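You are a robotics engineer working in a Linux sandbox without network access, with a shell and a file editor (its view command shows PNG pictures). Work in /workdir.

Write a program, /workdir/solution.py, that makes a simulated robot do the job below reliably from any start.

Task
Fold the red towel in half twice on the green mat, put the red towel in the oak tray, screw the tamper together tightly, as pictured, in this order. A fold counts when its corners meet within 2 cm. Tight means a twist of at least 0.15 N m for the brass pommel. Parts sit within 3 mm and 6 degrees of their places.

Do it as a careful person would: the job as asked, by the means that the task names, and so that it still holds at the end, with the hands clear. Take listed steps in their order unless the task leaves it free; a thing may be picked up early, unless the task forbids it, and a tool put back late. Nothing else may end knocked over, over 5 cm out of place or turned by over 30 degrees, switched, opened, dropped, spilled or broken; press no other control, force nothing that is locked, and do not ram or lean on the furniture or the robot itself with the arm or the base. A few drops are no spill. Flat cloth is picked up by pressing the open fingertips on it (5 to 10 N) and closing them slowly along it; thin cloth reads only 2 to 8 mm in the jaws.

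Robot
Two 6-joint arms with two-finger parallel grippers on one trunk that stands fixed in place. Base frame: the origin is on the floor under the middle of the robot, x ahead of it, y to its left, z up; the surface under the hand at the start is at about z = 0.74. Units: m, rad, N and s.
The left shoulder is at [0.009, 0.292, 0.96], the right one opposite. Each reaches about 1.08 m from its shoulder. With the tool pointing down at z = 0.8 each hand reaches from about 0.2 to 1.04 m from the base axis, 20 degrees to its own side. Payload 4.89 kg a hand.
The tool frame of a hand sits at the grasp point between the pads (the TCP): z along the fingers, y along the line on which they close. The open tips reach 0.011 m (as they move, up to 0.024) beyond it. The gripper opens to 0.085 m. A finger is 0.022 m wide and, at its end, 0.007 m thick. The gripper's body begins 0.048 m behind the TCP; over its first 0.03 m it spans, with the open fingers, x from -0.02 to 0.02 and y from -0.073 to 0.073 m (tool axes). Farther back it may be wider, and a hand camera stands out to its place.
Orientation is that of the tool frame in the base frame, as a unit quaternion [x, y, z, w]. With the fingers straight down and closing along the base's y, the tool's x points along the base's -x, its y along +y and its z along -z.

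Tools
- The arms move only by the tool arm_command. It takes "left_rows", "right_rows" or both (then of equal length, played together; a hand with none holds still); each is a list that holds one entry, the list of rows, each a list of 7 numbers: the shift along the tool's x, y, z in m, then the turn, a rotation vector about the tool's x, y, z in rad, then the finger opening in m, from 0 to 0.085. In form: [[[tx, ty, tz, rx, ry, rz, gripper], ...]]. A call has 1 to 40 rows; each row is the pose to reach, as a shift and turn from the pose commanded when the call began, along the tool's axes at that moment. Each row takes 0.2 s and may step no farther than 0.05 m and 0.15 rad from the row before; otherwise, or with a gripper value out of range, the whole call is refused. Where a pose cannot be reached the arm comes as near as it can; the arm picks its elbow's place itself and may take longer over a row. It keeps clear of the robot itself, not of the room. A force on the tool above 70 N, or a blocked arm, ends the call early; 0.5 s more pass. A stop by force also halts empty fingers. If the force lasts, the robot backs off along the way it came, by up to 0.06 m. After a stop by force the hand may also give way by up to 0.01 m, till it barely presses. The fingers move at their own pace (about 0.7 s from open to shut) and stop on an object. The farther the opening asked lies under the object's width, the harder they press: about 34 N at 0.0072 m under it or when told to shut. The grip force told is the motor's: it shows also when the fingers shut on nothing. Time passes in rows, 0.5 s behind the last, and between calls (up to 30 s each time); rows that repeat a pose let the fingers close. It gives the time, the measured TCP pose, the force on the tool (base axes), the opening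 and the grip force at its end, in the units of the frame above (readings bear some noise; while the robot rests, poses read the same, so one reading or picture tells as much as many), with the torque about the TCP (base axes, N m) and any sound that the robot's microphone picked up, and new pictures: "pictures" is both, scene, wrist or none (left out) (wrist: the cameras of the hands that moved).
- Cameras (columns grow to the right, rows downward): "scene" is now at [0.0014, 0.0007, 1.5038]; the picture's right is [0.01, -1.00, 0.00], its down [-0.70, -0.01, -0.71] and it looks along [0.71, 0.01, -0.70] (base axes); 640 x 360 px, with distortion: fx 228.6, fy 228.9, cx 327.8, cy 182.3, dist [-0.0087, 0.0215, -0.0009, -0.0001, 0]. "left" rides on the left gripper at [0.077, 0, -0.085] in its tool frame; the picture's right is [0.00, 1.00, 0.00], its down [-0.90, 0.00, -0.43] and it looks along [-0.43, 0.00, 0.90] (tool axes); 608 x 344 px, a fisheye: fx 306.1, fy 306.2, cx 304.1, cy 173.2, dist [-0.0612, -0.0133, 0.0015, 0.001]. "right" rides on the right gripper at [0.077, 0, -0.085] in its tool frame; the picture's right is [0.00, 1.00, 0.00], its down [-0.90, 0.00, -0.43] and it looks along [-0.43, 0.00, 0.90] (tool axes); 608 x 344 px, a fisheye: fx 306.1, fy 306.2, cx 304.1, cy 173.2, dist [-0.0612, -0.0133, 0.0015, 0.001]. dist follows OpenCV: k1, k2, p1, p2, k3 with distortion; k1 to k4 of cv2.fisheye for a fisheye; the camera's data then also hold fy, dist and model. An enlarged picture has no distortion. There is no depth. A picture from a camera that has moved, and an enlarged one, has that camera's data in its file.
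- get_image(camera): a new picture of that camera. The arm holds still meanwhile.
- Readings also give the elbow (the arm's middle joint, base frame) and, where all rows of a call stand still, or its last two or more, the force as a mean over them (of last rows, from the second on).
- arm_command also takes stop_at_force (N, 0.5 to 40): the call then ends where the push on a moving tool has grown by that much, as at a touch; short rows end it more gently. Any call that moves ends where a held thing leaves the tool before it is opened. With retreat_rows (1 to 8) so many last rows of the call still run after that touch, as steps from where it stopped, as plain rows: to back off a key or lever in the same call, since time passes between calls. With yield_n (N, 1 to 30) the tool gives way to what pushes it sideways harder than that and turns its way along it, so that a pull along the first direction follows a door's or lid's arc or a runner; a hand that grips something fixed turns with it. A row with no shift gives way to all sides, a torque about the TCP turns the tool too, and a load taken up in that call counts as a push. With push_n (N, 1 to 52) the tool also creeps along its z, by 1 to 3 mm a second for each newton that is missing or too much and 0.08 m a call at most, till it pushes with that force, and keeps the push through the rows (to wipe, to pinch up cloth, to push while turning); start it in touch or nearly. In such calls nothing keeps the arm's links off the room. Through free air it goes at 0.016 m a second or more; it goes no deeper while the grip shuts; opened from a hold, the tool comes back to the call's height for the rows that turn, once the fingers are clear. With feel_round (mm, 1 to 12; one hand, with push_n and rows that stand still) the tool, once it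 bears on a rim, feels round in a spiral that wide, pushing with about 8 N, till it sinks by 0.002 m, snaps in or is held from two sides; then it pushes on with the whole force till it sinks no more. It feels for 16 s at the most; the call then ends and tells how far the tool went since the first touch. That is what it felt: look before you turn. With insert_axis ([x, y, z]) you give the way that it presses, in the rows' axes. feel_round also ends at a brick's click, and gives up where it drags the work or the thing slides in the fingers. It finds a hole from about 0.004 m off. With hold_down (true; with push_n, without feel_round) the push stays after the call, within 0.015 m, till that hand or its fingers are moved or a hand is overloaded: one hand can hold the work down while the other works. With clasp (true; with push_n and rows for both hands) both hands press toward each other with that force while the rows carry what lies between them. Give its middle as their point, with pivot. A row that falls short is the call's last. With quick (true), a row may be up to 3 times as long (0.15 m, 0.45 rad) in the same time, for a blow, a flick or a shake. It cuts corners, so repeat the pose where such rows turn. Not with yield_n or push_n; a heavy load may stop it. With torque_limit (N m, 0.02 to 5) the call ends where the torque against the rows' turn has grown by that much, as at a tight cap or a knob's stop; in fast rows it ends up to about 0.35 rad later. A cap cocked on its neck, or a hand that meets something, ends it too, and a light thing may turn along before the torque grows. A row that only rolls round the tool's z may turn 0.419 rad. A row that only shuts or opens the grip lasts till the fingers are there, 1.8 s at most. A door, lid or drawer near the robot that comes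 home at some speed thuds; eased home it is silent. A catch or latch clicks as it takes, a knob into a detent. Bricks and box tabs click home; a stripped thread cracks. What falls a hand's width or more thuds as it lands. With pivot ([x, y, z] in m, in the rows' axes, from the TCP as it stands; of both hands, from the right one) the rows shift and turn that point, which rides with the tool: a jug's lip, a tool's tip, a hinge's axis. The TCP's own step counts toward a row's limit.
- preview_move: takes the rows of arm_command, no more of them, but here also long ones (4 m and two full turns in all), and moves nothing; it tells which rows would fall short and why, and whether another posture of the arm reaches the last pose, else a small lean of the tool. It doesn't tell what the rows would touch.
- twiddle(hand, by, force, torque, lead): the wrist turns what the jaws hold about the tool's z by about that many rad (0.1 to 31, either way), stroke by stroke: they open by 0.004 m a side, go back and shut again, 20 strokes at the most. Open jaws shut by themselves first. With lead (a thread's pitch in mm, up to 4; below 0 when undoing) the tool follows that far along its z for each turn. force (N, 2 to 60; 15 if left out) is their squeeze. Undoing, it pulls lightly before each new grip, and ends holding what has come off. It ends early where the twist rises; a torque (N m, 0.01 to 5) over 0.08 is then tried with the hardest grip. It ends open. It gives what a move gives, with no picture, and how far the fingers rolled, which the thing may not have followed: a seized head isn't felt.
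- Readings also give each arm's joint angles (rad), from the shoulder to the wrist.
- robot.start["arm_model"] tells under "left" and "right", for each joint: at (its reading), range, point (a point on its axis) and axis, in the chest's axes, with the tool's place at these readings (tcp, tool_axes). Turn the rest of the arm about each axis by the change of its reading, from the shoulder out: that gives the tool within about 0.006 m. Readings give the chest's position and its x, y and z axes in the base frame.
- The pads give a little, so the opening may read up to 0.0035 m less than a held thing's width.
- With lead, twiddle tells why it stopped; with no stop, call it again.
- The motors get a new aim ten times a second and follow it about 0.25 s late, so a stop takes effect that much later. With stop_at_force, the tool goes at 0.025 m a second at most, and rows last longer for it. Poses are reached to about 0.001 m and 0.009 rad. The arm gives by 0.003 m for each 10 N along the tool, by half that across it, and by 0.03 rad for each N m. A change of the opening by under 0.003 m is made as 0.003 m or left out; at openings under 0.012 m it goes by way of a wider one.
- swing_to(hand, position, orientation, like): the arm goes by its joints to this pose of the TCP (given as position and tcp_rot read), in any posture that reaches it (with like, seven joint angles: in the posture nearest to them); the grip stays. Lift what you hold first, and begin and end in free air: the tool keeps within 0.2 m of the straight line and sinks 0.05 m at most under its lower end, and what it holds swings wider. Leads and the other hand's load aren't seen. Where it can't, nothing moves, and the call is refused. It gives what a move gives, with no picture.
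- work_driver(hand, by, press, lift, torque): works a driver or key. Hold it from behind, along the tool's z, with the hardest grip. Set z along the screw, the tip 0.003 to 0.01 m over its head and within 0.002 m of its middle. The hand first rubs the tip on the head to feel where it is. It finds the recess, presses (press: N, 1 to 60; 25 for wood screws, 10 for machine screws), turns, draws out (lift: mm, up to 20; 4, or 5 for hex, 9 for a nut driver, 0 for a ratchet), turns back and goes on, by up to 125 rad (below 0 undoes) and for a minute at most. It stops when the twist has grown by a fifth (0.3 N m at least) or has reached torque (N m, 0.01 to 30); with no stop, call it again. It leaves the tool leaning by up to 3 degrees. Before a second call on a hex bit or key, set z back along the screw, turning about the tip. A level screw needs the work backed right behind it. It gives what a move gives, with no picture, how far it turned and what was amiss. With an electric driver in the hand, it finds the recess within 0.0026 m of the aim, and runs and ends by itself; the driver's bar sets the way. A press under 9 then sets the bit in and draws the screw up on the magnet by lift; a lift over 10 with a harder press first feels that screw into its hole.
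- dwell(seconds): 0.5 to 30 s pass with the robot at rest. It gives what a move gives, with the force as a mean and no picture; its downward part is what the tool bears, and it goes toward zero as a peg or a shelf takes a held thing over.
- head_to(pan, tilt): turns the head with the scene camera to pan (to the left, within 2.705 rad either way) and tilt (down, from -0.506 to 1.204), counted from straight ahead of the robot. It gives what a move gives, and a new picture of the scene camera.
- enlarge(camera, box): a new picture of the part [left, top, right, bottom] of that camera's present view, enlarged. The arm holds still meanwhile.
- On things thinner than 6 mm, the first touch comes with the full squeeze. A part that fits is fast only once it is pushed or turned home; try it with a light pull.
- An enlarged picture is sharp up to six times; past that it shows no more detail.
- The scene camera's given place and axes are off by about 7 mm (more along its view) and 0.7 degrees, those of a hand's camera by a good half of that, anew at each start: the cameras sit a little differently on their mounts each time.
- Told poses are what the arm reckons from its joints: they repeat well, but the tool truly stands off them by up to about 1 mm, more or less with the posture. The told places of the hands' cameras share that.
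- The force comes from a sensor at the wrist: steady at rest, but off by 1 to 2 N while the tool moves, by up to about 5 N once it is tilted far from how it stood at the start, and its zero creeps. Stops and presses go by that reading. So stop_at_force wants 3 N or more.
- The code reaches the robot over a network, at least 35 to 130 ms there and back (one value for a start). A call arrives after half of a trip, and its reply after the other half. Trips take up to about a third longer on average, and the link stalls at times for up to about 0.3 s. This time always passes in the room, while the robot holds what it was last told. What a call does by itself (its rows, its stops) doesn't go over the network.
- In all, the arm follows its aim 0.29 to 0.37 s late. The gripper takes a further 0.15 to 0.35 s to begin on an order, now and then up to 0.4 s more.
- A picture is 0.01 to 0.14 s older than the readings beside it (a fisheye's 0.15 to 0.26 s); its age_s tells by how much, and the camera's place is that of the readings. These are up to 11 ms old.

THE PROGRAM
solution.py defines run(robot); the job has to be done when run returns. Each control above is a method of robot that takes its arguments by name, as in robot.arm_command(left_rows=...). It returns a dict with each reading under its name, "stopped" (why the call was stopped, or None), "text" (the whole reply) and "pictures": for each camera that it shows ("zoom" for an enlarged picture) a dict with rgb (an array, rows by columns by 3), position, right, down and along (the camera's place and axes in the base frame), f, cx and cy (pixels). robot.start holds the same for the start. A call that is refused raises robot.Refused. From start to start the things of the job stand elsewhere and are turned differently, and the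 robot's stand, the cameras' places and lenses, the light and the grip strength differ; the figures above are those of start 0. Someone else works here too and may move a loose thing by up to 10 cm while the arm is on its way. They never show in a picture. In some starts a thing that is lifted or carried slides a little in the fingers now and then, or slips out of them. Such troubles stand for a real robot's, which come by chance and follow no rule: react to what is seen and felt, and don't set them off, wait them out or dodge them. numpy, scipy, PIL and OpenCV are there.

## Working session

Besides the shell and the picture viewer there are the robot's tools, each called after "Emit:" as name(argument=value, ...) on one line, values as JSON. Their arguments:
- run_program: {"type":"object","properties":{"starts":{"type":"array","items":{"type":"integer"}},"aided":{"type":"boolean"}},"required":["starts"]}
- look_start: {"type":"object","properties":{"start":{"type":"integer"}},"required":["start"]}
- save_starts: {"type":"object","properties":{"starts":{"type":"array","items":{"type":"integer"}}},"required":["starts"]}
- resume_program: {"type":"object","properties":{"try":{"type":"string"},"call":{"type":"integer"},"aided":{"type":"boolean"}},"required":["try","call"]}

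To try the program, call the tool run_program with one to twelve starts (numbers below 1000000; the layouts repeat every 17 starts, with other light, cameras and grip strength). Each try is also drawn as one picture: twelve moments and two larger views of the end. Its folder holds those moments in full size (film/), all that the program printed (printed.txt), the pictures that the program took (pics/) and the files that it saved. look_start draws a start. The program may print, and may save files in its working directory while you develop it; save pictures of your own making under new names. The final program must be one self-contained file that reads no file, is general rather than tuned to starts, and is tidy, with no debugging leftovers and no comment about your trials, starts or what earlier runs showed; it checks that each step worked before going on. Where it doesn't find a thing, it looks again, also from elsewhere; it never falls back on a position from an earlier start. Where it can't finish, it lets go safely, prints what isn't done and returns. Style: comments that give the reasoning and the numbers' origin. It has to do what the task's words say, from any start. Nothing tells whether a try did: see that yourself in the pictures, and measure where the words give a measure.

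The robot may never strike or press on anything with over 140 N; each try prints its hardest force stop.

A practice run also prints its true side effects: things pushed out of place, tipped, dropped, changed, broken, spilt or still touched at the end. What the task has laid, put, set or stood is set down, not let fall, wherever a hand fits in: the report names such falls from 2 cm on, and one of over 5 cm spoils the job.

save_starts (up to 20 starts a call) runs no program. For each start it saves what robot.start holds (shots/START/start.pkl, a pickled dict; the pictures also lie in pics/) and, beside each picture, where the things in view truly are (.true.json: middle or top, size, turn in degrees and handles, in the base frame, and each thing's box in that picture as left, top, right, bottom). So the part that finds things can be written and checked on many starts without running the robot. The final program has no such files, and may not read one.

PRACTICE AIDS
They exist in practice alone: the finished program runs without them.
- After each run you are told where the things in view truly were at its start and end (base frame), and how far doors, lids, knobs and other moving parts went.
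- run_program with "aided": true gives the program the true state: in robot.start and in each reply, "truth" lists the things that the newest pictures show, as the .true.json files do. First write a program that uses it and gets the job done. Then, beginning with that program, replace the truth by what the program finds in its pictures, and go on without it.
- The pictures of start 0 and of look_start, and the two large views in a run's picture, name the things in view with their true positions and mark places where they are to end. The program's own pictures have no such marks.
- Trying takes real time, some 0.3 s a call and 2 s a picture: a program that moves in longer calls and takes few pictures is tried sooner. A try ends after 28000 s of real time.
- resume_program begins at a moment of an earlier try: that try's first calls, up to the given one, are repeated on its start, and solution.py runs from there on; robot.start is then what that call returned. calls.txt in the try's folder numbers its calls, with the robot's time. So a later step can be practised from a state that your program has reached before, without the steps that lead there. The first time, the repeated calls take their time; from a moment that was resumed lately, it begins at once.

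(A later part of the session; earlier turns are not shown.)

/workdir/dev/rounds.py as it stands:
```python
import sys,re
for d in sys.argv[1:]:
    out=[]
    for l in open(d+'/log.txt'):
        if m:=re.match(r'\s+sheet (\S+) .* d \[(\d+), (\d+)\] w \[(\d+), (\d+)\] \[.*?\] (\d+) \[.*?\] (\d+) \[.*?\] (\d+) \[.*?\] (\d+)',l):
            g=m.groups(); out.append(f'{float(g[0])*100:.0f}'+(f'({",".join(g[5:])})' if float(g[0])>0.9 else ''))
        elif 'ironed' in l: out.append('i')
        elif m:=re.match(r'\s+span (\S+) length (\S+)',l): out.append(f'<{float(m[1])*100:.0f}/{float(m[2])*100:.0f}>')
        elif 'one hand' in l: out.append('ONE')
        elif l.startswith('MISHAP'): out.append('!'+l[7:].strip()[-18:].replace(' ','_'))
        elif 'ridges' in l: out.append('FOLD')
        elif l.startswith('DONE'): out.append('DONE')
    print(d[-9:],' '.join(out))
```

```bash
cd /workdir/dev; cat g_spread.py h_fold.py; cat x_common.txt exp14.txt z_run.py go.sh ../build.sh
```

```text
# ---------------------------------------------------------------------------- spreading the towel
#
# Cloth that hangs from two points and is drawn onto the table lands with its own corners trailing.
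# From such a corner a hem leads to the next hold, and a towel held by a long hem lands flat.

def hanging_length(cell, hands):
    """How far the towel hangs below the fingertips, by the head's picture. It is dark from that side,
    so it is told from the oak and the floor by red and blue together."""
    tips = [fingertips(cell.arms, h) for h in hands]
    reach, drop = 0.06 + np.linalg.norm(tips[0] - tips[-1]) / 2, np.arange(0, 0.43, 0.003)
    points = np.mean(tips, 0) + np.arange(-reach, reach, 0.003)[:, None] * at(cell.mat.axes[1], 0) - drop[:, None, None] * UP
    view = View(cell.robot.get_image(camera="scene")["pictures"]["scene"])
    red, blue = tints(view.sample(points), view.rgb)
    cloth = largest(morph(morph((red > 0.55) & (red + 2 * blue > 0.35), cv2.MORPH_CLOSE, 4), cv2.MORPH_OPEN, 1))
    SAVE('sheet', np.hstack([view.sample(points), view.sample(points) * cloth[..., None]]))
    return drop[cloth.any(1)].max() if cloth.sum() > 300 else 0.3


def lay_from_two(cell, pinches):
    """Lifts the towel by two points, draws it taut, and drags it over the table's front edge onto the mat.
    The jaws reach 2 cm below a hem, and that strip would flop over. With the fingers leaning toward
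    each other, as the corners' diagonals do, the hem itself is what is taut."""
    arms, mat = cell.arms, cell.mat
    left, right = (fingertips(arms, h)[:2] for h in HANDS)
    middle, half, angle = (left + right) / 2, span(arms) / 2, wrap(heading(left - right) - mat.yaw - np.pi / 2)

    def hands(along, height, lean, turned=1.0):
        """In the end side by side, with the cameras outward."""
        centre, way = middle + turned * (mat.point(along, 0.02) - middle), bearing(mat.yaw + np.pi / 2 + (1 - turned) * angle)
        poses = {}
        for p in pinches:
            side = SIDE[p.hand]
            point, yaw = at(centre + side * half * way, MAT + height), p.yaw + turned * (mat.yaw - side * np.pi / 2 - p.yaw)
            rot = Rot.from_rotvec(side * lean * at(-mat.axes[0], 0)) * tip_pose(arms, p.hand, point, yaw)[1]
            poses[p.hand] = point - rot.apply([0, 0, TIP]), rot, None
        return poses

    carry(arms, hands(-0.06, 0.12, 0, 0.1), hands(-0.06, 0.24, 0, 0.4), hands(-0.06, 0.32, 0.4, 0.7), hands(-0.06, 0.36, 0.9), settle=1)
    TW(arms, 'lifted')
    half = 0.215
    carry(arms, hands(-0.06, 0.36, 0.9), step=0.005, stop_at_force=3)
    half, length = min(span(arms) / 2 - 0.001, 0.175), hanging_length(cell, HANDS)
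    TW(arms, 'taut'); LOG('  span', span(arms), 'length', length); SAVE('hang', cell.robot.enlarge(camera='scene', box=[240, 60, 420, 200])['pictures']['zoom']['rgb'])
    before, end = cell.front - 0.04, np.clip(length - mat.half[0], 0.08, 0.1)
    extra = max(length - 0.26, 0)       # what is longer than the mat is deep is piled up at the held end
    path = [(before, min(length + 0.05, 0.36), 0.9), (before, 0.16, 0.9), (cell.front + 0.05, 0.11, 0.9),    # the cameras clear the parts
            (end - 0.11 + extra, 0.11 + extra, 0.9), (end - 0.07 + 0.7 * extra, 0.07 + 1.5 * extra, 0.4), (end - 0.03, 0.025, 0), (end, 0.008, 0)]
    carry(arms, *[hands(*pose) for pose in path], step=0.04)
    TW(arms, 'laid')
    let_go(arms, HANDS)


def lay_from_one(cell, hand):
    """Lays the towel across the mat from one hand, so that its lowest corner trails."""
    arms, mat, side, other = cell.arms, cell.mat, SIDE[hand], OTHER[hand]

    def over(across, height):
        return {hand: tip_pose(arms, hand, at(mat.point(-0.02, side * across), MAT + height), -side * 0.8)}

    LOG('  one hand', hand)
    arms.go(other, gap=0.04, settle=1)
    arms.follow({h: (at(arms.pos[h], max(arms.pos[h][2], MAT + 0.25)), None, None) for h in HANDS})
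    arms.arrive({other: arms.pose(other, at(mat.point(-0.06, -side * 0.44), MAT + 0.3), side * 0.8)})
    carry(arms, over(-0.03, 0.4), over(-0.13, 0.44), step=0.035, settle=3)
    length = hanging_length(cell, [hand])
    TW(arms, 'hangs'); LOG('  length', length)
    end = min(length - 0.13, 0.17)
    carry(arms, over(-0.13, min(length + 0.02, 0.44)), over(end, max(length - 0.3, 0) + 0.04), over(end, 0.015), step=0.035)
    let_go(arms, [hand])


def choose_pair(cell, top, tips, random):
    """Two tips for the two hands: corners if possible, far apart, and best at the ends of a hem.
    A little chance keeps a choice that leads nowhere from being repeated."""
    def merit(pair):
        a, b = pair
        apart = np.linalg.norm(a.xy - b.xy)
        hem = top.hem_between(a.xy, b.xy) ** 2 * np.clip((apart - 0.25) / 0.06, 0, 1)
        return a.corner + b.corner + 3 * min(apart / LONG, 1) + 2.5 * hem + random.uniform(0, 0.3)

    pairs = [(a, b) for a, b in itertools.combinations(tips, 2) if np.linalg.norm(a.xy - b.xy) > 0.16]
    for a, b in sorted(pairs, key=merit, reverse=True)[:6]:
        choices = []
        for pair in ((a, b), (b, a)):
            way = unit(pair[0].xy - pair[1].xy)
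            if way[1] > -0.3:
                pinches = [Pinch(cell, h, tip, SIDE[h] * way) for h, tip in zip(HANDS, pair)]
                choices.append((sum(p.cost for p in pinches) - way[1], pinches))
        cost, pinches = min(choices, key=lambda choice: choice[0])
        if np.isfinite(cost) and cell.arms.way({p.hand: p.pose(0.09) for p in pinches}):
            LOG('  pair', a.xy, b.xy, a.corner, b.corner, 'hem', top.hem_between(a.xy, b.xy), 'cost', cost, [float(round(p.yaw, 2)) for p in pinches])
            return pinches
    return None


def fetch(cell):
    """Takes the towel where it lies widest, on the mat or beside it, and lays it across the mat."""
    arms, mat = cell.arms, cell.mat
    for across in (0, 0.25, -0.2):
        top = look_down(cell, across=across)
        room = ndimage.distance_transform_edt(top.mask).clip(0, 30) * (mat.local(top.plan.xy)[..., 0] > cell.front + 0.012)
        if top.shows_towel and not top.mask[:, [0, -1]].any():
            break
    else:
        raise Trouble("the red towel is not to be seen on the table")
    if mat.local(top.outline)[:, 1].max() > mat.half[1]:
        room *= np.abs(find_tray(cell).depth(top.plan.xy) - 0.003) > 0.028      # no finger on the tray's rim
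    spot = top.plan.xy.reshape(-1, 2)[(room + 20 * mat.depth(top.plan.xy)).argmax()]
    hand = "left" if mat.local(spot)[1] > -0.05 else "right"
    ridge = Ridge(cell, hand, Tip(spot, mat.axes[1]), -mat.axes[0], 0.036)
    arms.arrive({OTHER[hand]: arms.pose(OTHER[hand], at(mat.point(-0.06, -SIDE[hand] * 0.36), MAT + 0.3))})
    arms.arrive({hand: ridge.pose(0.07)})
    arms.go(hand, *ridge.pose(), step=0.005, stop_at_force=6)
    ridge.floor += arms.pos[hand][2] - ridge.pose()[0][2]
    if not catch(arms, [ridge]):
        raise Mishap("the towel was not caught")
    lay_from_one(cell, hand)
    return -SIDE[hand] * mat.axes[1]


def open_out(cell, top, trailing, random):
    """One round of spreading. `trailing` is the side on which the last round left a corner; returns the next."""
    arms, mat = cell.arms, cell.mat
    tips = [tip for tip in top.tips() if mat.depth(tip.xy + np.array([0.012, -0.012]) @ mat.axes) > 0] if top.shows_towel else []
    if trailing is not None and tips:
        max(tips, key=lambda tip: tip.xy @ trailing).corner += 0.7
    pinches = choose_pair(cell, top, tips, random)
    MARK(top, tips, pinches or [])
    if not pinches:
        return fetch(cell)
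    for p, seen in zip(pinches, hover(cell, pinches)):
        LOG('  refine', p.hand, p.edge, seen.edge_near(p.edge), 'yaw', p.yaw, 'nod', p.nod)
        p.edge = seen.edge_near(p.edge)
        if p.edge is None:
            raise Mishap("the towel is not where it was")
    if not catch(arms, pinches):
        raise Mishap("the towel was not caught")
    lay_from_two(cell, pinches)
    return -mat.axes[0]


def lies_open(sheet):
    """Flat but for curled corners, and lengthwise on the mat."""
    mat = sheet.top.mat
    return (sheet.top.share > 0.93 and sheet.measures(SHORT, LONG, 0.025) and max(sheet.blunt.values()) < 0.03
            and abs(sheet.box.yaw - mat.yaw) < 0.3 and mat.depth(list(sheet.corners.values())).min() > -0.012)


def smooth_corners(cell, sheet):
    """The far corners were held last, and curl up: they are swept flat. Near ones that were once held curl
    down, and sweeping would tuck them under. A corner is off by about 1.3 times its bluntness."""
    for allowed in (0, 0.005):
        pinches = [Pinch(cell, h, sheet.tip(FAR, h), SIDE[h] * sheet.box.axes[1]) for h in HANDS if sheet.blunt[FAR, h] > allowed]
        if pinches and all(np.isfinite(p.cost) for p in pinches):
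            iron(cell.arms, pinches)
            sheet = Sheet(look_down(cell))
    return sheet


def spread(cell, random):
    trailing = None
    for _ in range(7):
        top = look_down(cell)
        if top.shows_towel and lies_open(sheet := Sheet(top)):
            sheet = smooth_corners(cell, sheet)
            top = sheet.top
            if lies_open(sheet) and max(sheet.blunt.values()) < 0.01:
                return sheet
        trailing = open_out(cell, top, trailing, random)
    raise Mishap("the towel does not lie open yet")


# ---------------------------------------------------------------------------- folding
#
# A pinch from above takes one layer only. So the first fold ends with the short hems standing out
# over the table's edge, where a hand can take all layers by their faces.

OVERHANG = np.array([0.019, 0.014])     # left and right: enough for a bite, too little to hang down
ADVANCE = 0.006     # how far the lower fingertip goes in over the table


def on_lower_tip(point, rot, gap):
    """The pose that puts the tip of the lower finger, on its inner face, at this point."""
    return point - rot.apply([0, -np.sign(rot.apply([0, 1, 0])[2]) * gap / 2, finger_reach(gap)]), rot, gap


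def pitched(yaw, pitch, roll):
    """Fingers pointing toward `yaw` and `pitch` below level. At a roll of +-90 degrees they are one above
    the other, with the camera to their right or left."""
    return Rot.from_rotvec(yaw * UP) * Rot.from_rotvec([0, pitch - np.pi / 2, 0]) * down(roll)


def flattest(arms, poses):
    """The least pitch at which the wrists can take these poses."""
    for pitch in np.arange(0.45, 1.0, 0.05):
        if all(arms.model[h].reaches(*pose[:2]) for both in poses(pitch) for h, pose in both.items()):
            break
    return pitch


def hem_ridges(cell, sheet):
    """The left hand at the middle of the far hem, the right at the near one. Where the far hand has to
    lean toward the robot to reach, the near one leans too, to make room for it."""
    axes = sheet.box.axes
    far, near = (Tip((sheet.corners[end, "left"] + sheet.corners[end, "right"]) / 2 - end * 0.01 * axes[0], axes[1]) for end in (FAR, NEAR))
    left = Ridge(cell, "left", far, -axes[0], 0.04)
    return [left, Ridge(cell, "right", near, -axes[0], 0.04, max(left.nod - 0.07, 0))]


def hem_places(cell, across):
    """Where the towel's near hem lies, as the mat's `along`, at these places. The head sees the hem and the
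    mat's front rim in one picture, so its own error drops out."""
    mat, robot = cell.mat, cell.robot
    along, columns = np.arange(-0.04, 0.09, 0.001) - mat.half[0], np.linspace(*across, 40)
    points = np.concatenate([mat.point(along[:, None], columns), np.full((len(along), 40, 1), MAT)], -1)
    u, v = View(robot.get_image(camera="scene")["pictures"]["scene"]).pixels(points).mean((0, 1)).astype(int).tolist()
    rgb = View(robot.enlarge(camera="scene", box=[u - 48, v - 27, u + 48, v + 27])["pictures"]["zoom"]).sample(points)
    SAVE('hem', cv2.resize(rgb, (240, 130)))
    gaps = is_green(rgb).sum(0) * 0.001
    return stats.siegelslopes(gaps, columns)[0] * (across - np.mean(across)) + np.median(gaps) - mat.half[0]


def fold_hanging(cell, sheet):
    """Lifts the towel by the middles of its long hems, so that its halves hang together, turns it to face
    the robot, and draws it onto the mat. Then lays it again with the short hems just over the table's edge."""
    arms, mat, ridges = cell.arms, cell.mat, hem_ridges(cell, sheet)
    LOG('  ridges', [(float(round(p.yaw, 2)), float(round(p.nod, 2))) for p in ridges])
    if any(seen.edge_near(p.edge) is None for p, seen in zip(ridges, hover(cell, ridges))) or not catch(arms, ridges, 0.0009):
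        raise Mishap("the towel's hems were not caught")
    half, (along, across) = span(arms) / 2, mat.local((fingertips(arms, "left") + fingertips(arms, "right")) / 2)

    def hands(along, height, across=0.02, turned=1.0):
        angle = sheet.box.yaw + turned * (mat.yaw + np.pi / 2 - sheet.box.yaw)
        return {p.hand: tip_pose(arms, p.hand, at(mat.point(own, across) + SIDE[p.hand] * half * bearing(angle), MAT + height),
                                 p.yaw + angle - sheet.box.yaw) for p, own in zip(ridges, np.broadcast_to(along, 2))}

    def drape(end):
        carry(arms, hands(before, 0.2), hands(before, 0.1), hands(cell.front + 0.04, 0.045), hands(end - 0.03, 0.02), hands(end, 0.008),
              step=0.025, settle=1)

    before, end = cell.front - 0.04, 0.01 + LONG / 2 - mat.half[0]
    path = [{h: (arms.pos[h] + at(-0.01 * mat.axes[0], 0.08), None, None) for h in HANDS},
            {h: (arms.pos[h] + at(-0.06 * mat.axes[0], 0.2), None, None) for h in HANDS},
            hands(-0.12, 0.22, across, 0.33), hands(-0.14, 0.22, turned=0.67), hands(-0.14, 0.22)]
    LOG('  free', arms.free(*path))
    carry(arms, *path, step=0.03)
    half += 0.012
    carry(arms, hands(-0.14, 0.22), step=0.004, stop_at_force=3)
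    half = span(arms) / 2 - 0.001
    TW(arms, 'taut')
    drape(end)
    TW(arms, 'on mat')
    lengths = np.clip(end - hem_places(cell, 0.02 + np.array([half, -half])), 0.13, 0.19)
    LOG('  lengths', lengths)
    carry(arms, hands(-0.01, 0.1), hands(cell.front + 0.05, 0.19), step=0.03)
    drape(cell.front - OVERHANG + lengths)
    TW(arms, 'laid')
    let_go(arms, HANDS)


def jaws_at_edge(cell, across, back, height, pitch, roll, gap=0.0):
    """The pose with the lower fingertip `back` before the table's edge, pointing at it."""
    mat = cell.mat
    return on_lower_tip(at(mat.point(cell.front - back, across), MAT + height), pitched(mat.yaw, pitch, roll), gap)


def clamp(cell, hand, across, roll):
    """Takes the overhanging hems by their faces: the lower finger goes in beneath them, rises along
    the table's edge to scoop up what droops, and slides in under them before the upper one shuts."""
    arms = cell.arms

    def jaws(back, height, pitch, gap):
        return {hand: jaws_at_edge(cell, across, back, height, pitch, roll, gap)}

    low = flattest(arms, lambda pitch: [jaws(0.05, -0.03, pitch, 0.05), jaws(-ADVANCE, 0.007, pitch, 0)])
    LOG('  pitch', low)
    arms.arrive(jaws(0.06, 0.05, low + 0.2, 0.05))
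    arms.follow(jaws(0.05, -0.03, low, 0.05), jaws(0.003, -0.03, low, 0.05), jaws(0.003, -0.004, low, 0.05), step=0.025)
    arms.follow(jaws(0.003, 0.007, low, 0.05), jaws(-ADVANCE, 0.007, low, 0.05), step=0.006)
    arms.follow(jaws(-ADVANCE, 0.007, low, 0), step=0.007, settle=5)
    TW(arms, 'clamped')
    return low


def fold_over(cell, strip, bite=0.02):
    """Turns the right half over onto the left one. The right hand has the two corners by their faces, the left
    one the end of the first crease. They stay low, so that the cloth rolls over without a kink."""
    arms, mat, axes = cell.arms, cell.mat, strip.box.axes
    start, end = (mat.local(strip.corners[NEAR, h])[1] - SIDE[h] * bite for h in ("right", "left"))
    end -= 0.004
    pitch = clamp(cell, "right", start, -np.pi / 2)
    far = Pinch(cell, "left", Tip(strip.corners[FAR, "right"] - 0.012 * axes[0], axes[1]), axes[0], 0.034)
    LOG('  far', far.yaw, far.nod)
    arms.arrive({"left": far.pose(0.06)})
    if not catch(arms, [far]):
        raise Mishap("the far corner was not caught")
    held, upright = fingertips(arms, "left")[:2], arms.rot["left"]
    goal = strip.corners[FAR, "left"] - 0.012 * axes[0] - (far.depth - 0.002) * axes[1]

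    def hands(k, height, turned, back=0.0, gap=0.0):
        lean = Rot.from_rotvec(-0.7 * k * at(axes[0], 0)) * upright
        spot = at(held + k * (goal - held) + back * axes[1], MAT + height + 0.4 * back)
        return {"right": jaws_at_edge(cell, start + k * (end - start), back - ADVANCE - 0.004 * k, height, pitch, (0.98 * turned - 0.5) * np.pi, gap),
                "left": on_lower_tip(spot, lean, gap)}

    path = [hands(*p) for p in ((0, 0.02, 0.1), (0.1, 0.04, 0.45), (0.3, 0.05, 0.85), (0.6, 0.045, 1), (0.85, 0.035, 1), (1, 0.012, 1))]
    LOG('  free', arms.free(*path))
    carry(arms, *path, step=0.025, settle=1)
    TW(arms, 'over')
    arms.follow(hands(1, 0.012, 1, 0, 0.022), step=0.005, settle=2)
    TW(arms, 'open')
    arms.follow(hands(1, 0.012, 1, 0.04, 0.022), step=0.01)
    arms.follow(hands(1, 0.08, 1, 0.06, 0.022))
    TW(arms, 'free')
    iron(arms, [Pinch(cell, "left", Tip(strip.corners[FAR, "left"] - 0.015 * axes[0], -axes[1]), -axes[0])])


def carry_to_tray(cell, packet, tray, inset=0.04):
    """Takes all four hems by their faces, draws the folded towel wholly onto the mat, and from there lays
    it in the tray. Hanging from its hems it keeps its folds; it lands with its first crease at the far end."""
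    arms, mat = cell.arms, cell.mat
    across = mat.local(packet.corners[NEAR, "left"])[1] - inset
    off = across - mat.local(packet.box.centre)[1]
    low = clamp(cell, "left", across, np.pi / 2)
    if not holds(arms, "left", 0.0038):
        raise Mishap("not all four layers were caught")

    def hand(place, along, height, pitch, gap=0):
        floor = TRAY_FLOOR if place is tray else MAT
        return {"left": on_lower_tip(at(place.point(along, off), floor + height), pitched(place.yaw, pitch, np.pi / 2), gap)}

    def lay(place):
        """The pitch keeps the lower knuckle off the table and the tray's rim."""
        carry(arms, *[hand(place, *pose) for pose in ((0.08, 0.16, 1.1), (0.035, 0.1, 1.0), (-0.03, 0.045, 0.9), (-0.072, 0.014, 0.85))],
              step=0.02, settle=1)
        TW(arms, 'laid')
        arms.follow(hand(place, -0.072, 0.014, 0.85, 0.025), step=0.012, settle=2)
        TW(arms, 'open')

    spot = Rectangle(mat.point(-0.03, across - off), TRAY, mat.yaw)
    carry(arms, *[{"left": jaws_at_edge(cell, across, back, height, pitch, np.pi / 2)} for back, height, pitch in (
        (-0.02, 0.06, low), (-0.07, 0.14, 0.8))], hand(spot, 0.02, 0.22, 1.1), hand(spot, 0.08, 0.21, 1.1), step=0.025, settle=1)
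    lay(spot)
    arms.follow(hand(spot, -0.072, 0.014, 0.85), step=0.007, settle=4)
    TW(arms, 'shut')
    reply = carry(arms, hand(spot, -0.04, 0.12, 1.0), hand(spot, 0.03, 0.23, 1.1), hand(tray, 0.08, 0.23, 1.1), step=0.025, settle=2, pictures="wrist")
    TW(arms, 'over tray')
    seen = fit_tray(cell.view("left", reply["pictures"]["left"]), tray.centre, 0.12)
    if seen and np.linalg.norm(seen.centre - tray.centre) > 0.012:      # somebody has moved it
        tray = seen
        carry(arms, hand(tray, 0.08, 0.23, 1.1), step=0.025, settle=2)
    lay(tray)
    arms.follow(hand(tray, -0.1, 0.04, 0.85, 0.025), hand(tray, -0.12, 0.12, 1.1, 0.025), step=0.015)
    TW(arms, 'free')


def put_down(cell):
    """After a mishap: a hand that still holds the towel lays it on the mat, and the hands rise clear."""
    arms = cell.arms
    holding = [h for h in HANDS if holds(arms, h)]
    if holding:
        with contextlib.suppress(Mishap):
            return lay_from_one(cell, holding[0])
    let_go(arms, HANDS)


def fold_towel(cell, done):
    """Each stage is measured before the next; whatever went wrong, the towel is spread anew."""
    random = np.random.default_rng(0)
    for _ in range(1):
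        try:
            fold_hanging(cell, spread(cell, random))
            strip = Sheet(look_down(cell, -0.1))
            if not strip.measures(LONG / 2, SHORT, 0.015):
                raise Mishap("the first fold is askew")
            fold_over(cell, strip)
            packet = Sheet(look_down(cell, -0.1)); wzoom(cell, 'left', at(packet.box.centre, MAT), 75, 'w')
            if not packet.measures(LONG / 2, SHORT / 2, 0.02):
                raise Mishap("the second fold is askew")
            carry_to_tray(cell, packet, find_tray(cell))
            tray = find_tray(cell); wzoom(cell, 'left', at(tray.centre, MAT), 100, 'w'); TW(cell.arms, 'END')
            return
        except Mishap as mishap:
            print(f"{mishap}; trying again")
            LOG('MISHAP', mishap)
            put_down(cell)
    raise Trouble("too many attempts went wrong")
import os
def claim():
    for i in range(1000):
        try:
            os.mkdir(f'/workdir/dev/claims/{i}'); return i
        except FileExistsError: pass
        except Exception as e:
            LOG('claim failed',e); return 0
def resumed(robot,run):
    cell=Cell(robot); cell.mat=Rectangle(run[0],[0.15,0.215],run[1]); cell.front=-0.176
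    cell.mount={'left':np.array(run[2])/1000,'right':np.array(run[3])/1000}
    return cell
R7_3=([0.746,-0.096],-0.002,[-5.555, -2.473, 0.869, 0.195, 1.807, -1.929],[3.814, 2.517, -5.103, -3.939, -2.375, 1.584])
def zoom(cell,p,tag):
    c=View(cell.robot.get_image(camera='scene')['pictures']['scene']).pixels(p)
    SAVE(tag,cell.robot.enlarge(camera='scene',box=[int(c[0]-40),int(c[1]-25),int(c[0]+40),int(c[1]+25)])['pictures']['zoom']['rgb'])
def pat(cell,hand,xy,push=5):
    arms=cell.arms; p,R,_=tip_pose(arms,hand,at(xy,MAT+0.004),0)
    arms.follow({hand:(p+0.04*UP,R,0)},{hand:(p,R,0)},settle=1)
    arms.play({hand:[(p,R,0)]*4},push_n=push); TW(arms,'pat')
    arms.go(hand,p+0.04*UP,settle=3); TW(arms,'patted')
def from_log(robot,run):
    import re
    L=open(f'/workdir/runs/{run}/log.txt').read(); f=lambda key:[float(x) for x in re.findall(r'-?\d+\.?\d*(?:e-?\d+)?',re.search('^'+key+r' (.*?)( true.*)?$',L,re.M).group(1))]
    m,k=f('mat'),f('mount')
    return resumed(robot,(m[:2],m[4],k[:6],k[6:]))
def wzoom(cell,hand,p,r,tag):
    c=cell.view(hand).pixels(p)
    SAVE(tag,cell.robot.enlarge(camera=hand,box=[int(max(0,c[0]-r*1.5)),int(max(0,c[1]-r)),int(min(607,c[0]+r*1.5)),int(min(343,c[1]+r))])['pictures']['zoom']['rgb'])
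def side(cell,p,yaw,tag,hand='left',r=70):
    arms=cell.arms; rot=pitched(yaw,0.75,0); q=at(p-0.11*bearing(yaw),MAT+0.045)
    arms.follow({hand:(q+0.08*UP,rot,0.085)},{hand:(q,rot,0.085)},settle=2); wzoom(cell,hand,at(p,MAT),r,tag); arms.go(hand,q+0.1*UP)
def run(robot):
    cell=Cell(robot); TW(cell.arms,'start'); cell.survey()
    try: fold_towel(cell,[]); LOG('DONE')
    except Trouble as t: LOG('TROUBLE',t)


def run(robot):
    cell = Cell(robot)
    TW(cell.arms, 'start')
    cell.survey()
    try:
        top, box = spread(cell, np.random.default_rng(0))
        fold_lengthwise(cell, top, box)
        top = look_down(cell)
        fold_across(cell, top, Rectangle.around(top.outline()))
        top = look_down(cell)
        t = TRUE(robot.start, 'towel tray')
        carry_to_tray(cell, top, Rectangle.around(top.outline()), Rectangle(t['top'][:2], [0.108, 0.08], wrap(np.radians(t['yaw']), np.pi / 2)))
    except Trouble as trouble:
        print(trouble)
#!/bin/bash
cd /workdir/dev; cat x_common.txt "$@" > zz.txt; cd ..; ./build.sh zz.txt
#!/bin/bash
cd /workdir/dev; cat a_head.py dbg.py [b-y]_*.py ${1:-z_run.py} > ../solution.py; python3 -m py_compile ../solution.py
```

Emit:
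run_program(starts=[106,114,1,2,5,8], aided=true)

```text
start 106: the program ran to its end; ended at 235 s after 140 calls; force stops 0; side effects: none; picture: runs/061_start106/film.png
truly, at the start (base frame, m): red towel middle [0.814, 0.034, 0.758], its own corners [[0.756, 0.031, 0.743], [0.75, -0.1, 0.745], [0.862, -0.028, 0.743], [0.876, 0.157, 0.743]], 29% lying open; green mat top [0.795, -0.045, 0.742], turned -90.0 degrees; towel tray top [0.862, 0.291, 0.746], turned -89.0 degrees; tamping disc middle [0.944, -0.343, 0.777], turned -36.0 degrees; blue levelling collar middle [0.841, -0.289, 0.745], turned -2.0 degrees; walnut tamper grip middle [0.728, -0.295, 0.758], turned -98.0 degrees; brass pommel middle [0.728, -0.355, 0.749], turned 122.0 degrees; new seal middle [0.725, -0.453, 0.745], turned -90.0 degrees; brass crown disc middle [0.705, -0.531, 0.745], turned -90.0 degrees; knurled nut middle [0.705, -0.603, 0.748], turned -90.0 degrees; cracked seal middle [0.81, -0.453, 0.745], turned -90.0 degrees
truly, at the end (base frame, m): red towel middle [0.82, -0.024, 0.75], its own corners [[0.86, 0.133, 0.745], [0.89, -0.179, 0.743], [0.801, -0.151, 0.746], [0.672, 0.105, 0.743]], 56% lying open; green mat top [0.795, -0.045, 0.742], turned -90.0 degrees; towel tray top [0.862, 0.291, 0.746], turned -89.0 degrees; tamping disc middle [0.944, -0.343, 0.777], turned -36.0 degrees; blue levelling collar middle [0.841, -0.289, 0.745], turned -2.0 degrees; walnut tamper grip middle [0.728, -0.295, 0.758], turned -98.0 degrees; brass pommel middle [0.728, -0.355, 0.749], turned 122.0 degrees; oak tray middle [0.862, 0.291, 0.754], turned -89.0 degrees; leaflet middle [1.164, -0.165, 0.873], turned -89.0 degrees; cracked seal middle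 [0.81, -0.453, 0.745], turned -90.0 degrees; new seal middle [0.725, -0.453, 0.745], turned -90.0 degrees
the towel does not lie open yet; trying again

start 114: the program ran to its end; ended at 327 s after 166 calls; force stops 0; side effects: none; picture: runs/061_start114/film.png
truly, at the start (base frame, m): red towel middle [0.784, -0.039, 0.759], its own corners [[0.705, -0.056, 0.747], [0.779, -0.14, 0.748], [0.804, -0.127, 0.743], [0.795, 0.085, 0.743]], 22% lying open; green mat top [0.745, -0.045, 0.742], turned -90.0 degrees; towel tray top [0.725, 0.304, 0.746], turned -92.0 degrees; tamping disc middle [0.622, -0.355, 0.777], turned -159.0 degrees; blue levelling collar middle [1.004, -0.252, 0.745], turned -12.0 degrees; walnut tamper grip middle [0.878, -0.34, 0.758], turned -83.0 degrees; brass pommel middle [0.747, -0.323, 0.749], turned 40.0 degrees; oak tray middle [0.725, 0.304, 0.754], turned -92.0 degrees; new seal middle [0.675, -0.453, 0.745], turned -90.0 degrees; brass crown disc middle [0.655, -0.531, 0.745], turned -90.0 degrees; cracked seal middle [0.76, -0.453, 0.745], turned -90.0 degrees; knurled nut middle [0.655, -0.603, 0.748], turned -90.0 degrees; leaflet middle [1.055, 0.032, 0.873], turned -75.0 degrees
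truly, at the end (base frame, m): red towel middle [0.719, 0.312, 0.751], its own corners [[0.635, 0.358, 0.761], [0.633, 0.348, 0.757], [0.633, 0.372, 0.752], [0.633, 0.367, 0.758]], 27% lying open; green mat top [0.745, -0.045, 0.742], turned -90.0 degrees; towel tray top [0.725, 0.304, 0.746], turned -92.0 degrees; tamping disc middle [0.622, -0.355, 0.777], turned -159.0 degrees; blue levelling collar middle [1.004, -0.252, 0.745], turned -12.0 degrees; walnut tamper grip middle [0.878, -0.34, 0.758], turned -83.0 degrees; brass pommel middle [0.747, -0.323, 0.749], turned 40.0 degrees; new seal middle [0.675, -0.453, 0.745], turned -90.0 degrees; cracked seal middle [0.76, -0.453, 0.745], turned -90.0 degrees; oak tray middle [0.725, 0.304, 0.754], turned -92.0 degrees; brass crown disc middle [0.655, -0.531, 0.745], turned -90.0 degrees; knurled nut middle [0.655, -0.603, 0.748], turned -90.0 degrees; yellow tray middle [0.72, -0.71, 0.751], turned -90.0 degrees; leaflet middle [1.009, -0.62, 0.873], turned -90.0 degrees

start 1: the program ran to its end; ended at 270 s after 142 calls; force stops 0; side effects: none; picture: runs/061_start1/film.png
truly, at the start (base frame, m): red towel middle [0.83, -0.013, 0.76], its own corners [[0.754, -0.026, 0.746], [0.821, -0.111, 0.744], [0.84, -0.098, 0.759], [0.848, 0.105, 0.744]], 21% lying open; green mat top [0.845, 0.005, 0.742], turned -90.0 degrees; towel tray top [0.842, 0.336, 0.746], turned -90.0 degrees; tamping disc middle [0.814, -0.321, 0.777], turned -137.0 degrees; blue levelling collar middle [0.912, -0.229, 0.746], turned -125.0 degrees; walnut tamper grip middle [0.935, -0.33, 0.758], turned 19.0 degrees; brass pommel middle [0.72, -0.236, 0.749], turned 7.0 degrees; new seal middle [0.775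, -0.403, 0.745], turned -90.0 degrees; brass crown disc middle [0.755, -0.481, 0.745], turned -90.0 degrees; knurled nut middle [0.755, -0.553, 0.748], turned -90.0 degrees; cracked seal middle [0.86, -0.403, 0.745], turned -90.0 degrees; oak tray middle [0.842, 0.336, 0.754], turned -90.0 degrees
truly, at the end (base frame, m): red towel middle [0.836, 0.34, 0.75], its own corners [[0.751, 0.39, 0.753], [0.751, 0.385, 0.754], [0.753, 0.402, 0.747], [0.752, 0.399, 0.758]], 25% lying open; green mat top [0.845, 0.005, 0.742], turned -90.0 degrees; towel tray top [0.842, 0.336, 0.746], turned -90.0 degrees; tamping disc middle [0.814, -0.321, 0.777], turned -137.0 degrees; blue levelling collar middle [0.912, -0.229, 0.746], turned -125.0 degrees; walnut tamper grip middle [0.935, -0.33, 0.758], turned 19.0 degrees; brass pommel middle [0.72, -0.236, 0.749], turned 7.0 degrees; new seal middle [0.775, -0.403, 0.745], turned -90.0 degrees; cracked seal middle [0.86, -0.403, 0.745], turned -90.0 degrees; oak tray middle [0.842, 0.336, 0.754], turned -90.0 degrees; brass crown disc middle [0.755, -0.481, 0.745], turned -90.0 degrees; knurled nut middle [0.755, -0.553, 0.748], turned -90.0 degrees; yellow tray middle [0.82, -0.66, 0.751], turned -90.0 degrees; leaflet middle [1.109, -0.57, 0.873], turned -90.0 degrees

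start 2: the program ran to its end; ended at 273 s after 142 calls; force stops 0; side effects: none; picture: runs/061_start2/film.png
truly, at the start (base frame, m): red towel middle [0.862, 0.061, 0.762], its own corners [[0.81, 0.041, 0.744], [0.916, -0.017, 0.745], [0.929, 0.005, 0.747], [0.796, 0.152, 0.743]], 20% lying open; green mat top [0.845, 0.005, 0.742], turned -90.0 degrees; towel tray top [0.814, 0.347, 0.746], turned -93.0 degrees; tamping disc middle [0.955, -0.303, 0.777], turned 157.0 degrees; blue levelling collar middle [0.877, -0.252, 0.745], turned -93.0 degrees; walnut tamper grip middle [0.72, -0.26, 0.758], turned -9.0 degrees; brass pommel middle [0.784, -0.312, 0.749], turned 55.0 degrees; oak tray middle [0.814, 0.347, 0.754], turned -93.0 degrees; new seal middle [0.775, -0.403, 0.745], turned -90.0 degrees; brass crown disc middle [0.755, -0.481, 0.745], turned -90.0 degrees; cracked seal middle [0.86, -0.403, 0.745], turned -90.0 degrees; knurled nut middle [0.755, -0.553, 0.748], turned -90.0 degrees
truly, at the end (base frame, m): red towel middle [0.804, 0.352, 0.752], its own corners [[0.727, 0.406, 0.759], [0.729, 0.4, 0.758], [0.723, 0.418, 0.747], [0.724, 0.411, 0.761]], 26% lying open; green mat top [0.845, 0.005, 0.742], turned -90.0 degrees; towel tray top [0.814, 0.347, 0.746], turned -93.0 degrees; tamping disc middle [0.955, -0.303, 0.777], turned 157.0 degrees; blue levelling collar middle [0.877, -0.252, 0.745], turned -93.0 degrees; walnut tamper grip middle [0.72, -0.26, 0.758], turned -9.0 degrees; brass pommel middle [0.784, -0.312, 0.749], turned 55.0 degrees; new seal middle [0.775, -0.403, 0.745], turned -90.0 degrees; cracked seal middle [0.86, -0.403, 0.745], turned -90.0 degrees; oak tray middle [0.814,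 0.347, 0.754], turned -93.0 degrees; brass crown disc middle [0.755, -0.481, 0.745], turned -90.0 degrees; knurled nut middle [0.755, -0.553, 0.748], turned -90.0 degrees; yellow tray middle [0.82, -0.66, 0.751], turned -90.0 degrees; leaflet middle [1.109, -0.57, 0.873], turned -90.0 degrees

start 5: the program ran to its end; ended at 270 s after 155 calls; force stops 0; side effects: none; picture: runs/061_start5/film.png
truly, at the start (base frame, m): red towel middle [0.772, -0.002, 0.76], its own corners [[0.697, -0.026, 0.743], [0.777, -0.102, 0.748], [0.811, -0.078, 0.743], [0.759, 0.121, 0.744]], 25% lying open; green mat top [0.745, 0.005, 0.742], turned -90.0 degrees; towel tray top [0.755, 0.342, 0.746], turned -92.0 degrees; tamping disc middle [0.908, -0.184, 0.778], turned -156.0 degrees; blue levelling collar middle [0.783, -0.266, 0.745], turned -76.0 degrees; walnut tamper grip middle [0.86, -0.334, 0.758], turned 15.0 degrees; brass pommel middle [0.614, -0.304, 0.749], turned 46.0 degrees; oak tray middle [0.755, 0.342, 0.754], turned -92.0 degrees; new seal middle [0.675, -0.403, 0.745], turned -90.0 degrees; brass crown disc middle [0.655, -0.481, 0.745], turned -90.0 degrees; cracked seal middle [0.76, -0.403, 0.745], turned -90.0 degrees; knurled nut middle [0.655, -0.553, 0.748], turned -90.0 degrees
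truly, at the end (base frame, m): red towel middle [0.787, 0.024, 0.747], its own corners [[0.718, 0.214, 0.746], [0.69, -0.131, 0.752], [0.798, -0.139, 0.755], [0.795, 0.179, 0.747]], 63% lying open; green mat top [0.745, 0.005, 0.742], turned -90.0 degrees; towel tray top [0.755, 0.342, 0.746], turned -92.0 degrees; tamping disc middle [0.908, -0.184, 0.778], turned -156.0 degrees; blue levelling collar middle [0.783, -0.266, 0.745], turned -76.0 degrees; walnut tamper grip middle [0.86, -0.334, 0.758], turned 15.0 degrees; brass pommel middle [0.614, -0.304, 0.749], turned 46.0 degrees; oak tray middle [0.755, 0.342, 0.754], turned -92.0 degrees; leaflet middle [1.106, -0.061, 0.873], turned -86.0 degrees; cracked seal middle [0.76, -0.403, 0.745], turned -90.0 degrees; new seal middle [0.675, -0.403, 0.745], turned -90.0 degrees; brass crown disc middle [0.655, -0.481, 0.745], turned -90.0 degrees
the towel does not lie open yet; trying again

start 8: the program ran to its end; ended at 259 s after 130 calls; force stops 0; side effects: none; picture: runs/061_start8/film.png
truly, at the start (base frame, m): red towel middle [0.763, 0.007, 0.76], its own corners [[0.69, 0.002, 0.743], [0.752, -0.091, 0.747], [0.785, -0.05, 0.771], [0.826, 0.122, 0.743]], 24% lying open; green mat top [0.745, 0.005, 0.742], turned -90.0 degrees; towel tray top [0.713, 0.328, 0.746], turned -91.0 degrees; tamping disc middle [0.917, -0.284, 0.777], turned 153.0 degrees; blue levelling collar middle [0.752, -0.317, 0.745], turned -62.0 degrees; walnut tamper grip middle [0.836, -0.266, 0.758], turned -44.0 degrees; brass pommel middle [0.679, -0.235, 0.749], turned -20.0 degrees; new seal middle [0.675, -0.403, 0.745], turned -90.0 degrees; brass crown disc middle [0.655, -0.481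, 0.745], turned -90.0 degrees; oak tray middle [0.713, 0.328, 0.754], turned -91.0 degrees; cracked seal middle [0.76, -0.403, 0.745], turned -90.0 degrees; knurled nut middle [0.655, -0.553, 0.748], turned -90.0 degrees
truly, at the end (base frame, m): red towel middle [0.706, 0.332, 0.752], its own corners [[0.626, 0.385, 0.761], [0.63, 0.384, 0.76], [0.622, 0.394, 0.747], [0.626, 0.389, 0.762]], 27% lying open; green mat top [0.745, 0.005, 0.742], turned -90.0 degrees; towel tray top [0.713, 0.328, 0.746], turned -91.0 degrees; tamping disc middle [0.917, -0.284, 0.777], turned 153.0 degrees; blue levelling collar middle [0.752, -0.317, 0.745], turned -62.0 degrees; walnut tamper grip middle [0.836, -0.266, 0.758], turned -44.0 degrees; brass pommel middle [0.679, -0.235, 0.749], turned -20.0 degrees; new seal middle [0.675, -0.403, 0.745], turned -90.0 degrees; cracked seal middle [0.76, -0.403, 0.745], turned -90.0 degrees; oak tray middle [0.713, 0.328, 0.754], turned -91.0 degrees; brass crown disc middle [0.655, -0.481, 0.745], turned -90.0 degrees; knurled nut middle [0.655, -0.553, 0.748], turned -90.0 degrees; yellow tray middle [0.72, -0.66, 0.751], turned -90.0 degrees; leaflet middle [1.009, -0.57, 0.873], turned -90.0 degrees
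```

```bash
cd /workdir; python3 dev/rounds.py runs/061_start*; for s in 114 1 2 8; do echo == $s; grep -E "sheet|END|over|free|clamped|laid|lengths" runs/061_start$s/log.txt | tail -22 | cut -c1-230; done
```

```text
61_start1 22 <22/6> 27 <32/22> 57 <31/23> 87 <32/22> 99(3,5,12,5) i 99(4,5,0,1) FOLD 51 i 25 DONE
_start106 29 <36/19> 55 <27/25> 77 <25/25> 84 <31/23> 99(2,5,4,11) i 101(2,4,1,17) i 96(2,5,2,17) ONE 28 <22/16> 45 <32/19> !s_not_lie_open_yet
_start114 24 <27/24> 63 <28/22> 64 <27/26> 87 <27/24> 89 <32/24> 95(4,0,16,4) i 96(5,0,12,4) i 96(5,0,1,4) FOLD 52 i 26 DONE
61_start2 21 <28/14> 44 <33/20> 83 <32/22> 100(3,2,22,4) i 100(3,2,21,2) i 100(3,2,3,3) FOLD 51 i 26 DONE
61_start5 26 <32/19> 56 <29/20> 72 <33/22> 100(3,11,13,6) i 100(3,10,4,4) <30/22> 98(7,8,17,13) i 98(7,10,15,6) i 94(5,10,13,5) ONE 42 <30/16> 69 <30/14> !s_not_lie_open_yet
61_start8 25 <32/13> 50 <33/23> 90(4,3,1,0) <32/22> 100(3,0,20,5) i 100(4,0,2,3) FOLD 51 i 25 DONE
== 114
  sheet 0.87 box [251, 322] -0.02 d [242, 252] w [313, 307] [630, 138] 3 [624, -175] 5 [872, 126] 16 [876, -181] 2
[128s] laid [[838,107,750],[792,-167,758],[623,-161,745],[612,104,743]] 0.84 [226,170,278,265,344,326] w 1.6 2.0 
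  sheet 0.893 box [254, 330] 0.04 d [247, 238] w [319, 317] [613, 113] 6 [624, -206] 3 [860, 121] 6 [862, -196] 17
[157s] laid [[626,162,743],[627,-191,743],[836,-170,768],[832,133,749]] 0.91 [208,212,353,304,394,383] w 2.3 2.0 
  sheet 0.947 box [250, 360] 0.0 d [235, 223] w [358, 353] [625, 167] 4 [630, -191] 0 [861, 160] 16 [853, -193] 4
  sheet 0.955 box [248, 360] 0.0 d [235, 231] w [359, 341] [624, 168] 5 [629, -191] 0 [859, 147] 12 [860, -193] 4
  sheet 0.962 box [253, 358] -0.02 d [249, 230] w [359, 339] [625, 168] 5 [629, -191] 0 [873, 146] 1 [859, -193] 4
  free True
  lengths [0.164, 0.164]
[226s] laid [[560,-160,735],[558,-154,735],[557,92,740],[558,76,758]] 0.47 [237,246,6,24,252,231] w 2.0 2.9 
  sheet 0.521 box [183, 258] 0.01 d [176, 181] w [257, 252] [556, 94] 8 [556, -163] 9 [733, 89] 0 [737, -162] 2
[242s] clamped [[558,-153,758],[556,-147,757],[557,92,741],[558,75,758]] 0.51 [228,240,6,24,246,222] w 84.8 2.3 
  free True
[261s] over [[563,75,762],[562,74,763],[564,92,745],[563,88,745]] 0.26 [21,26,2,4,24,23] w 2.0 2.3 
[266s] free [[559,75,754],[557,70,753],[563,93,743],[562,86,751]] 0.27 [12,26,5,11,21,17] w 22.0 22.3 
  sheet 0.262 box [185, 131] -0.06 d [183, 177] w [132, 124] [557, 94] 13 [554, -37] 2 [741, 83] 1 [732, -40] 1
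[296s] clamped [[559,77,758],[556,66,760],[563,90,755],[562,86,756]] 0.27 [10,25,12,4,14,21] w 4.0 40.3 
[304s] laid [[632,76,770],[630,66,773],[632,90,765],[634,86,768]] 0.25 [10,25,11,5,15,21] w 4.0 40.3 
[314s] over tray [[799,354,992],[799,343,994],[800,368,989],[799,363,992]] 0.09 [9,26,11,6,14,20] w 4.0 40.3 
[318s] laid [[643,359,774],[642,347,776],[643,372,769],[643,368,773]] 0.26 [9,26,12,6,14,21] w 4.0 40.3 
[322s] free [[635,358,761],[633,348,757],[633,372,752],[633,367,758]] 0.27 [10,25,11,8,17,19] w 25.2 40.3 
[326s] END [[635,358,761],[633,348,757],[633,372,752],[633,367,758]] 0.27 [10,25,11,8,17,19] w 85.1 40.3 
== 1
[67s] laid [[723,39,749],[929,-162,750],[810,0,743],[861,194,744]] 0.53 [208,201,288,201,96,362] w 2.1 3.1 
  sheet 0.569 box [294, 248] -0.74 d [284, 322] w [205, 250] [864, 185] 9 [720, 39] 4 [1101, 26] 138 [957, -178] 39
[96s] laid [[929,177,755],[921,-122,742],[750,-183,743],[699,167,743]] 0.86 [231,182,299,354,402,364] w 1.6 2.9 
  sheet 0.873 box [249, 358] 0.08 d [245, 198] w [357, 324] [698, 168] 2 [748, -186] 3 [943, 186] 7 [941, -138] 0
[124s] laid [[711,195,744],[707,-157,743],[924,-137,747],[925,185,751]] 0.95 [214,218,352,322,394,406] w 2.9 1.6 
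  sheet 0.991 box [246, 362] -0.0 d [246, 243] w [360, 357] [708, 197] 3 [706, -163] 5 [954, 197] 12 [949, -159] 5
  sheet 0.988 box [247, 361] -0.01 d [243, 241] w [361, 347] [707, 197] 4 [706, -163] 5 [950, 192] 0 [947, -155] 1
  free True
  lengths [0.162, 0.162]
[176s] laid [[659,-112,753],[660,-107,750],[658,137,736],[651,124,754]] 0.49 [236,244,6,23,250,231] w 2.1 2.3 
  sheet 0.508 box [183, 253] 0.03 d [179, 183] w [251, 247] [649, 135] 14 [654, -115] 4 [828, 136] 0 [837, -111] 2
[193s] clamped [[658,-107,758],[658,-105,757],[658,137,736],[651,124,754]] 0.5 [231,243,2,23,245,229] w 84.8 2.3 
  free True
[208s] over [[661,120,763],[662,124,764],[663,136,741],[662,127,758]] 0.27 [9,26,4,19,27,7] w 2.1 2.3 
[213s] free [[655,121,744],[657,121,746],[662,136,741],[659,131,752]] 0.27 [13,17,3,12,17,12] w 22.1 22.4 
  sheet 0.254 box [184, 126] -0.02 d [183, 176] w [125, 123] [652, 135] 12 [656, 9] 2 [836, 131] 1 [832, 7] 1
[239s] clamped [[658,123,760],[659,120,761],[662,135,750],[662,134,759]] 0.26 [12,19,3,9,16,14] w 3.9 40.3 
[247s] laid [[730,122,773],[732,120,773],[730,134,761],[734,133,771]] 0.26 [12,19,3,11,17,13] w 3.9 40.3 
[257s] over tray [[915,390,993],[916,387,994],[908,399,981],[918,401,991]] 0.09 [12,19,3,14,17,14] w 3.9 40.3 
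[262s] laid [[760,390,775],[761,387,776],[757,400,763],[763,401,774]] 0.24 [11,19,3,13,16,14] w 3.9 40.3 
[266s] free [[751,390,753],[751,385,754],[753,402,747],[752,399,758]] 0.25 [10,18,5,11,14,15] w 25.2 40.3 
[269s] END [[751,390,753],[751,385,754],[753,402,747],[752,399,758]] 0.25 [10,18,5,11,14,15] w 85.3 40.3 
== 2
  sheet 0.436 box [205, 291] 0.55 d [203, 211] w [314, 271] [756, 80] 2 [917, -189] 41 [936, 175] 2 [1080, -54] 125
[86s] laid [[925,189,763],[906,-142,776],[769,-170,743],[719,183,743]] 0.8 [207,144,332,357,392,376] w 2.0 3.6 
  sheet 0.828 box [247, 358] 0.12 d [251, 242] w [359, 304] [720, 185] 2 [768, -171] 3 [970, 215] 18 [996, -87] 53
[115s] laid [[712,219,747],[699,-135,744],[926,-130,750],[921,181,746]] 0.97 [212,227,354,311,409,386] w 2.0 1.6 
  sheet 0.998 box [252, 361] -0.05 d [249, 238] w [356, 357] [709, 219] 3 [698, -136] 2 [959, 210] 22 [937, -145] 4
  sheet 0.996 box [251, 362] -0.05 d [249, 239] w [355, 351] [709, 219] 3 [698, -136] 2 [958, 209] 21 [937, -141] 2
  sheet 1.0 box [251, 361] -0.05 d [248, 238] w [356, 349] [708, 219] 3 [698, -136] 2 [957, 206] 3 [937, -142] 3
  free True
  lengths [0.164, 0.161]
[179s] laid [[657,-113,741],[657,-105,736],[659,141,733],[659,122,761]] 0.49 [236,246,9,34,254,228] w 2.0 2.0 
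  sheet 0.509 box [182, 256] 0.02 d [178, 182] w [257, 246] [653, 142] 12 [655, -114] 6 [831, 137] 0 [837, -108] 12
[196s] clamped [[655,-106,759],[655,-100,758],[659,141,733],[659,121,761]] 0.49 [227,242,6,34,248,221] w 85.3 2.4 
  free True
[211s] over [[659,127,765],[660,127,765],[660,142,735],[657,133,753]] 0.26 [14,34,1,20,34,14] w 1.6 2.4 
[216s] free [[657,128,755],[659,125,755],[660,142,735],[658,132,755]] 0.27 [4,26,4,22,25,7] w 21.6 22.4 
  sheet 0.257 box [185, 130] -0.04 d [174, 179] w [128, 126] [661, 142] 11 [648, 14] 5 [835, 135] 1 [828, 9] 0
[242s] clamped [[661,129,757],[663,122,757],[659,140,752],[658,134,757]] 0.27 [6,19,7,8,12,13] w 4.4 40.4 
[250s] laid [[733,129,768],[736,122,767],[726,137,761],[731,134,770]] 0.25 [6,19,8,11,13,13] w 4.0 40.4 
[260s] over tray [[889,399,990],[891,392,988],[884,409,987],[887,404,993]] 0.09 [6,18,8,8,12,14] w 4.0 40.4 
[264s] laid [[734,405,773],[736,399,771],[727,414,766],[731,410,774]] 0.25 [6,18,7,10,13,12] w 4.0 40.4 
[268s] free [[727,406,759],[729,400,758],[723,418,747],[724,411,761]] 0.26 [6,22,6,16,17,12] w 25.2 40.4 
[272s] END [[727,406,759],[729,400,758],[723,418,747],[724,411,761]] 0.26 [6,22,6,16,17,12] w 84.8 40.4 
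== 8
[39s] laid [[674,81,743],[800,-160,743],[715,-33,743],[818,167,743]] 0.37 [168,153,272,225,121,327] w 1.9 3.7 
  sheet 0.5 box [210, 357] -0.05 d [214, 211] w [357, 409] [683, 210] 103 [664, -146] 121 [897, 215] 17 [870, -193] 47
[70s] laid [[832,181,753],[815,-160,748],[662,-180,743],[612,169,743]] 0.84 [221,154,341,353,399,387] w 1.9 2.2 
  sheet 0.903 box [249, 358] 0.09 d [238, 187] w [357, 334] [615, 173] 4 [662, -181] 3 [853, 194] 1 [845, -140] 0
[107s] laid [[616,204,743],[611,-148,749],[824,-131,754],[826,181,750]] 0.94 [211,214,352,312,394,393] w 2.2 1.9 
  sheet 1.0 box [248, 362] -0.02 d [245, 245] w [357, 359] [618, 207] 3 [612, -149] 0 [863, 206] 20 [857, -152] 5
  sheet 0.998 box [247, 362] -0.01 d [242, 246] w [357, 353] [618, 207] 4 [611, -150] 0 [860, 200] 2 [857, -153] 3
  free True
  lengths [0.162, 0.162]
[160s] laid [[559,-105,742],[559,-103,741],[559,143,728],[562,127,762]] 0.48 [233,246,2,38,248,231] w 3.0 2.2 
  sheet 0.508 box [182, 254] 0.01 d [178, 183] w [247, 254] [554, 143] 13 [554, -103] 5 [733, 147] 2 [738, -107] 3
[176s] clamped [[558,-101,759],[559,-100,758],[560,143,728],[562,127,762]] 0.51 [228,245,2,38,246,227] w 85.1 2.2 
  free False
[195s] over [[564,131,764],[566,137,764],[561,142,732],[564,136,759]] 0.26 [7,33,6,28,34,5] w 1.9 2.2 
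[198s] free [[560,133,753],[563,134,755],[560,143,733],[561,137,755]] 0.26 [5,24,4,23,22,4] w 21.8 22.6 
  sheet 0.251 box [184, 127] -0.02 d [174, 177] w [124, 126] [562, 143] 8 [556, 18] 2 [736, 140] 1 [733, 14] 2
[228s] clamped [[569,131,766],[571,130,765],[559,141,751],[569,136,765]] 0.25 [5,21,2,18,21,6] w 4.1 40.3 
[236s] laid [[641,132,774],[645,130,772],[624,114,761],[642,137,774]] 0.25 [5,29,5,32,28,8] w 4.1 40.3 
[246s] over tray [[796,380,993],[798,379,991],[776,385,985],[796,385,993]] 0.09 [5,24,3,22,22,7] w 4.1 40.3 
[250s] laid [[641,382,779],[644,380,779],[627,391,769],[641,387,778]] 0.26 [5,23,4,17,19,8] w 4.1 40.3 
[254s] free [[626,385,761],[630,384,760],[622,394,747],[626,389,762]] 0.27 [4,18,4,16,17,7] w 25.2 40.3 
[258s] END [[626,385,761],[630,384,760],[622,394,747],[626,389,762]] 0.27 [4,18,4,16,17,7] w 85.1 40.3 
```

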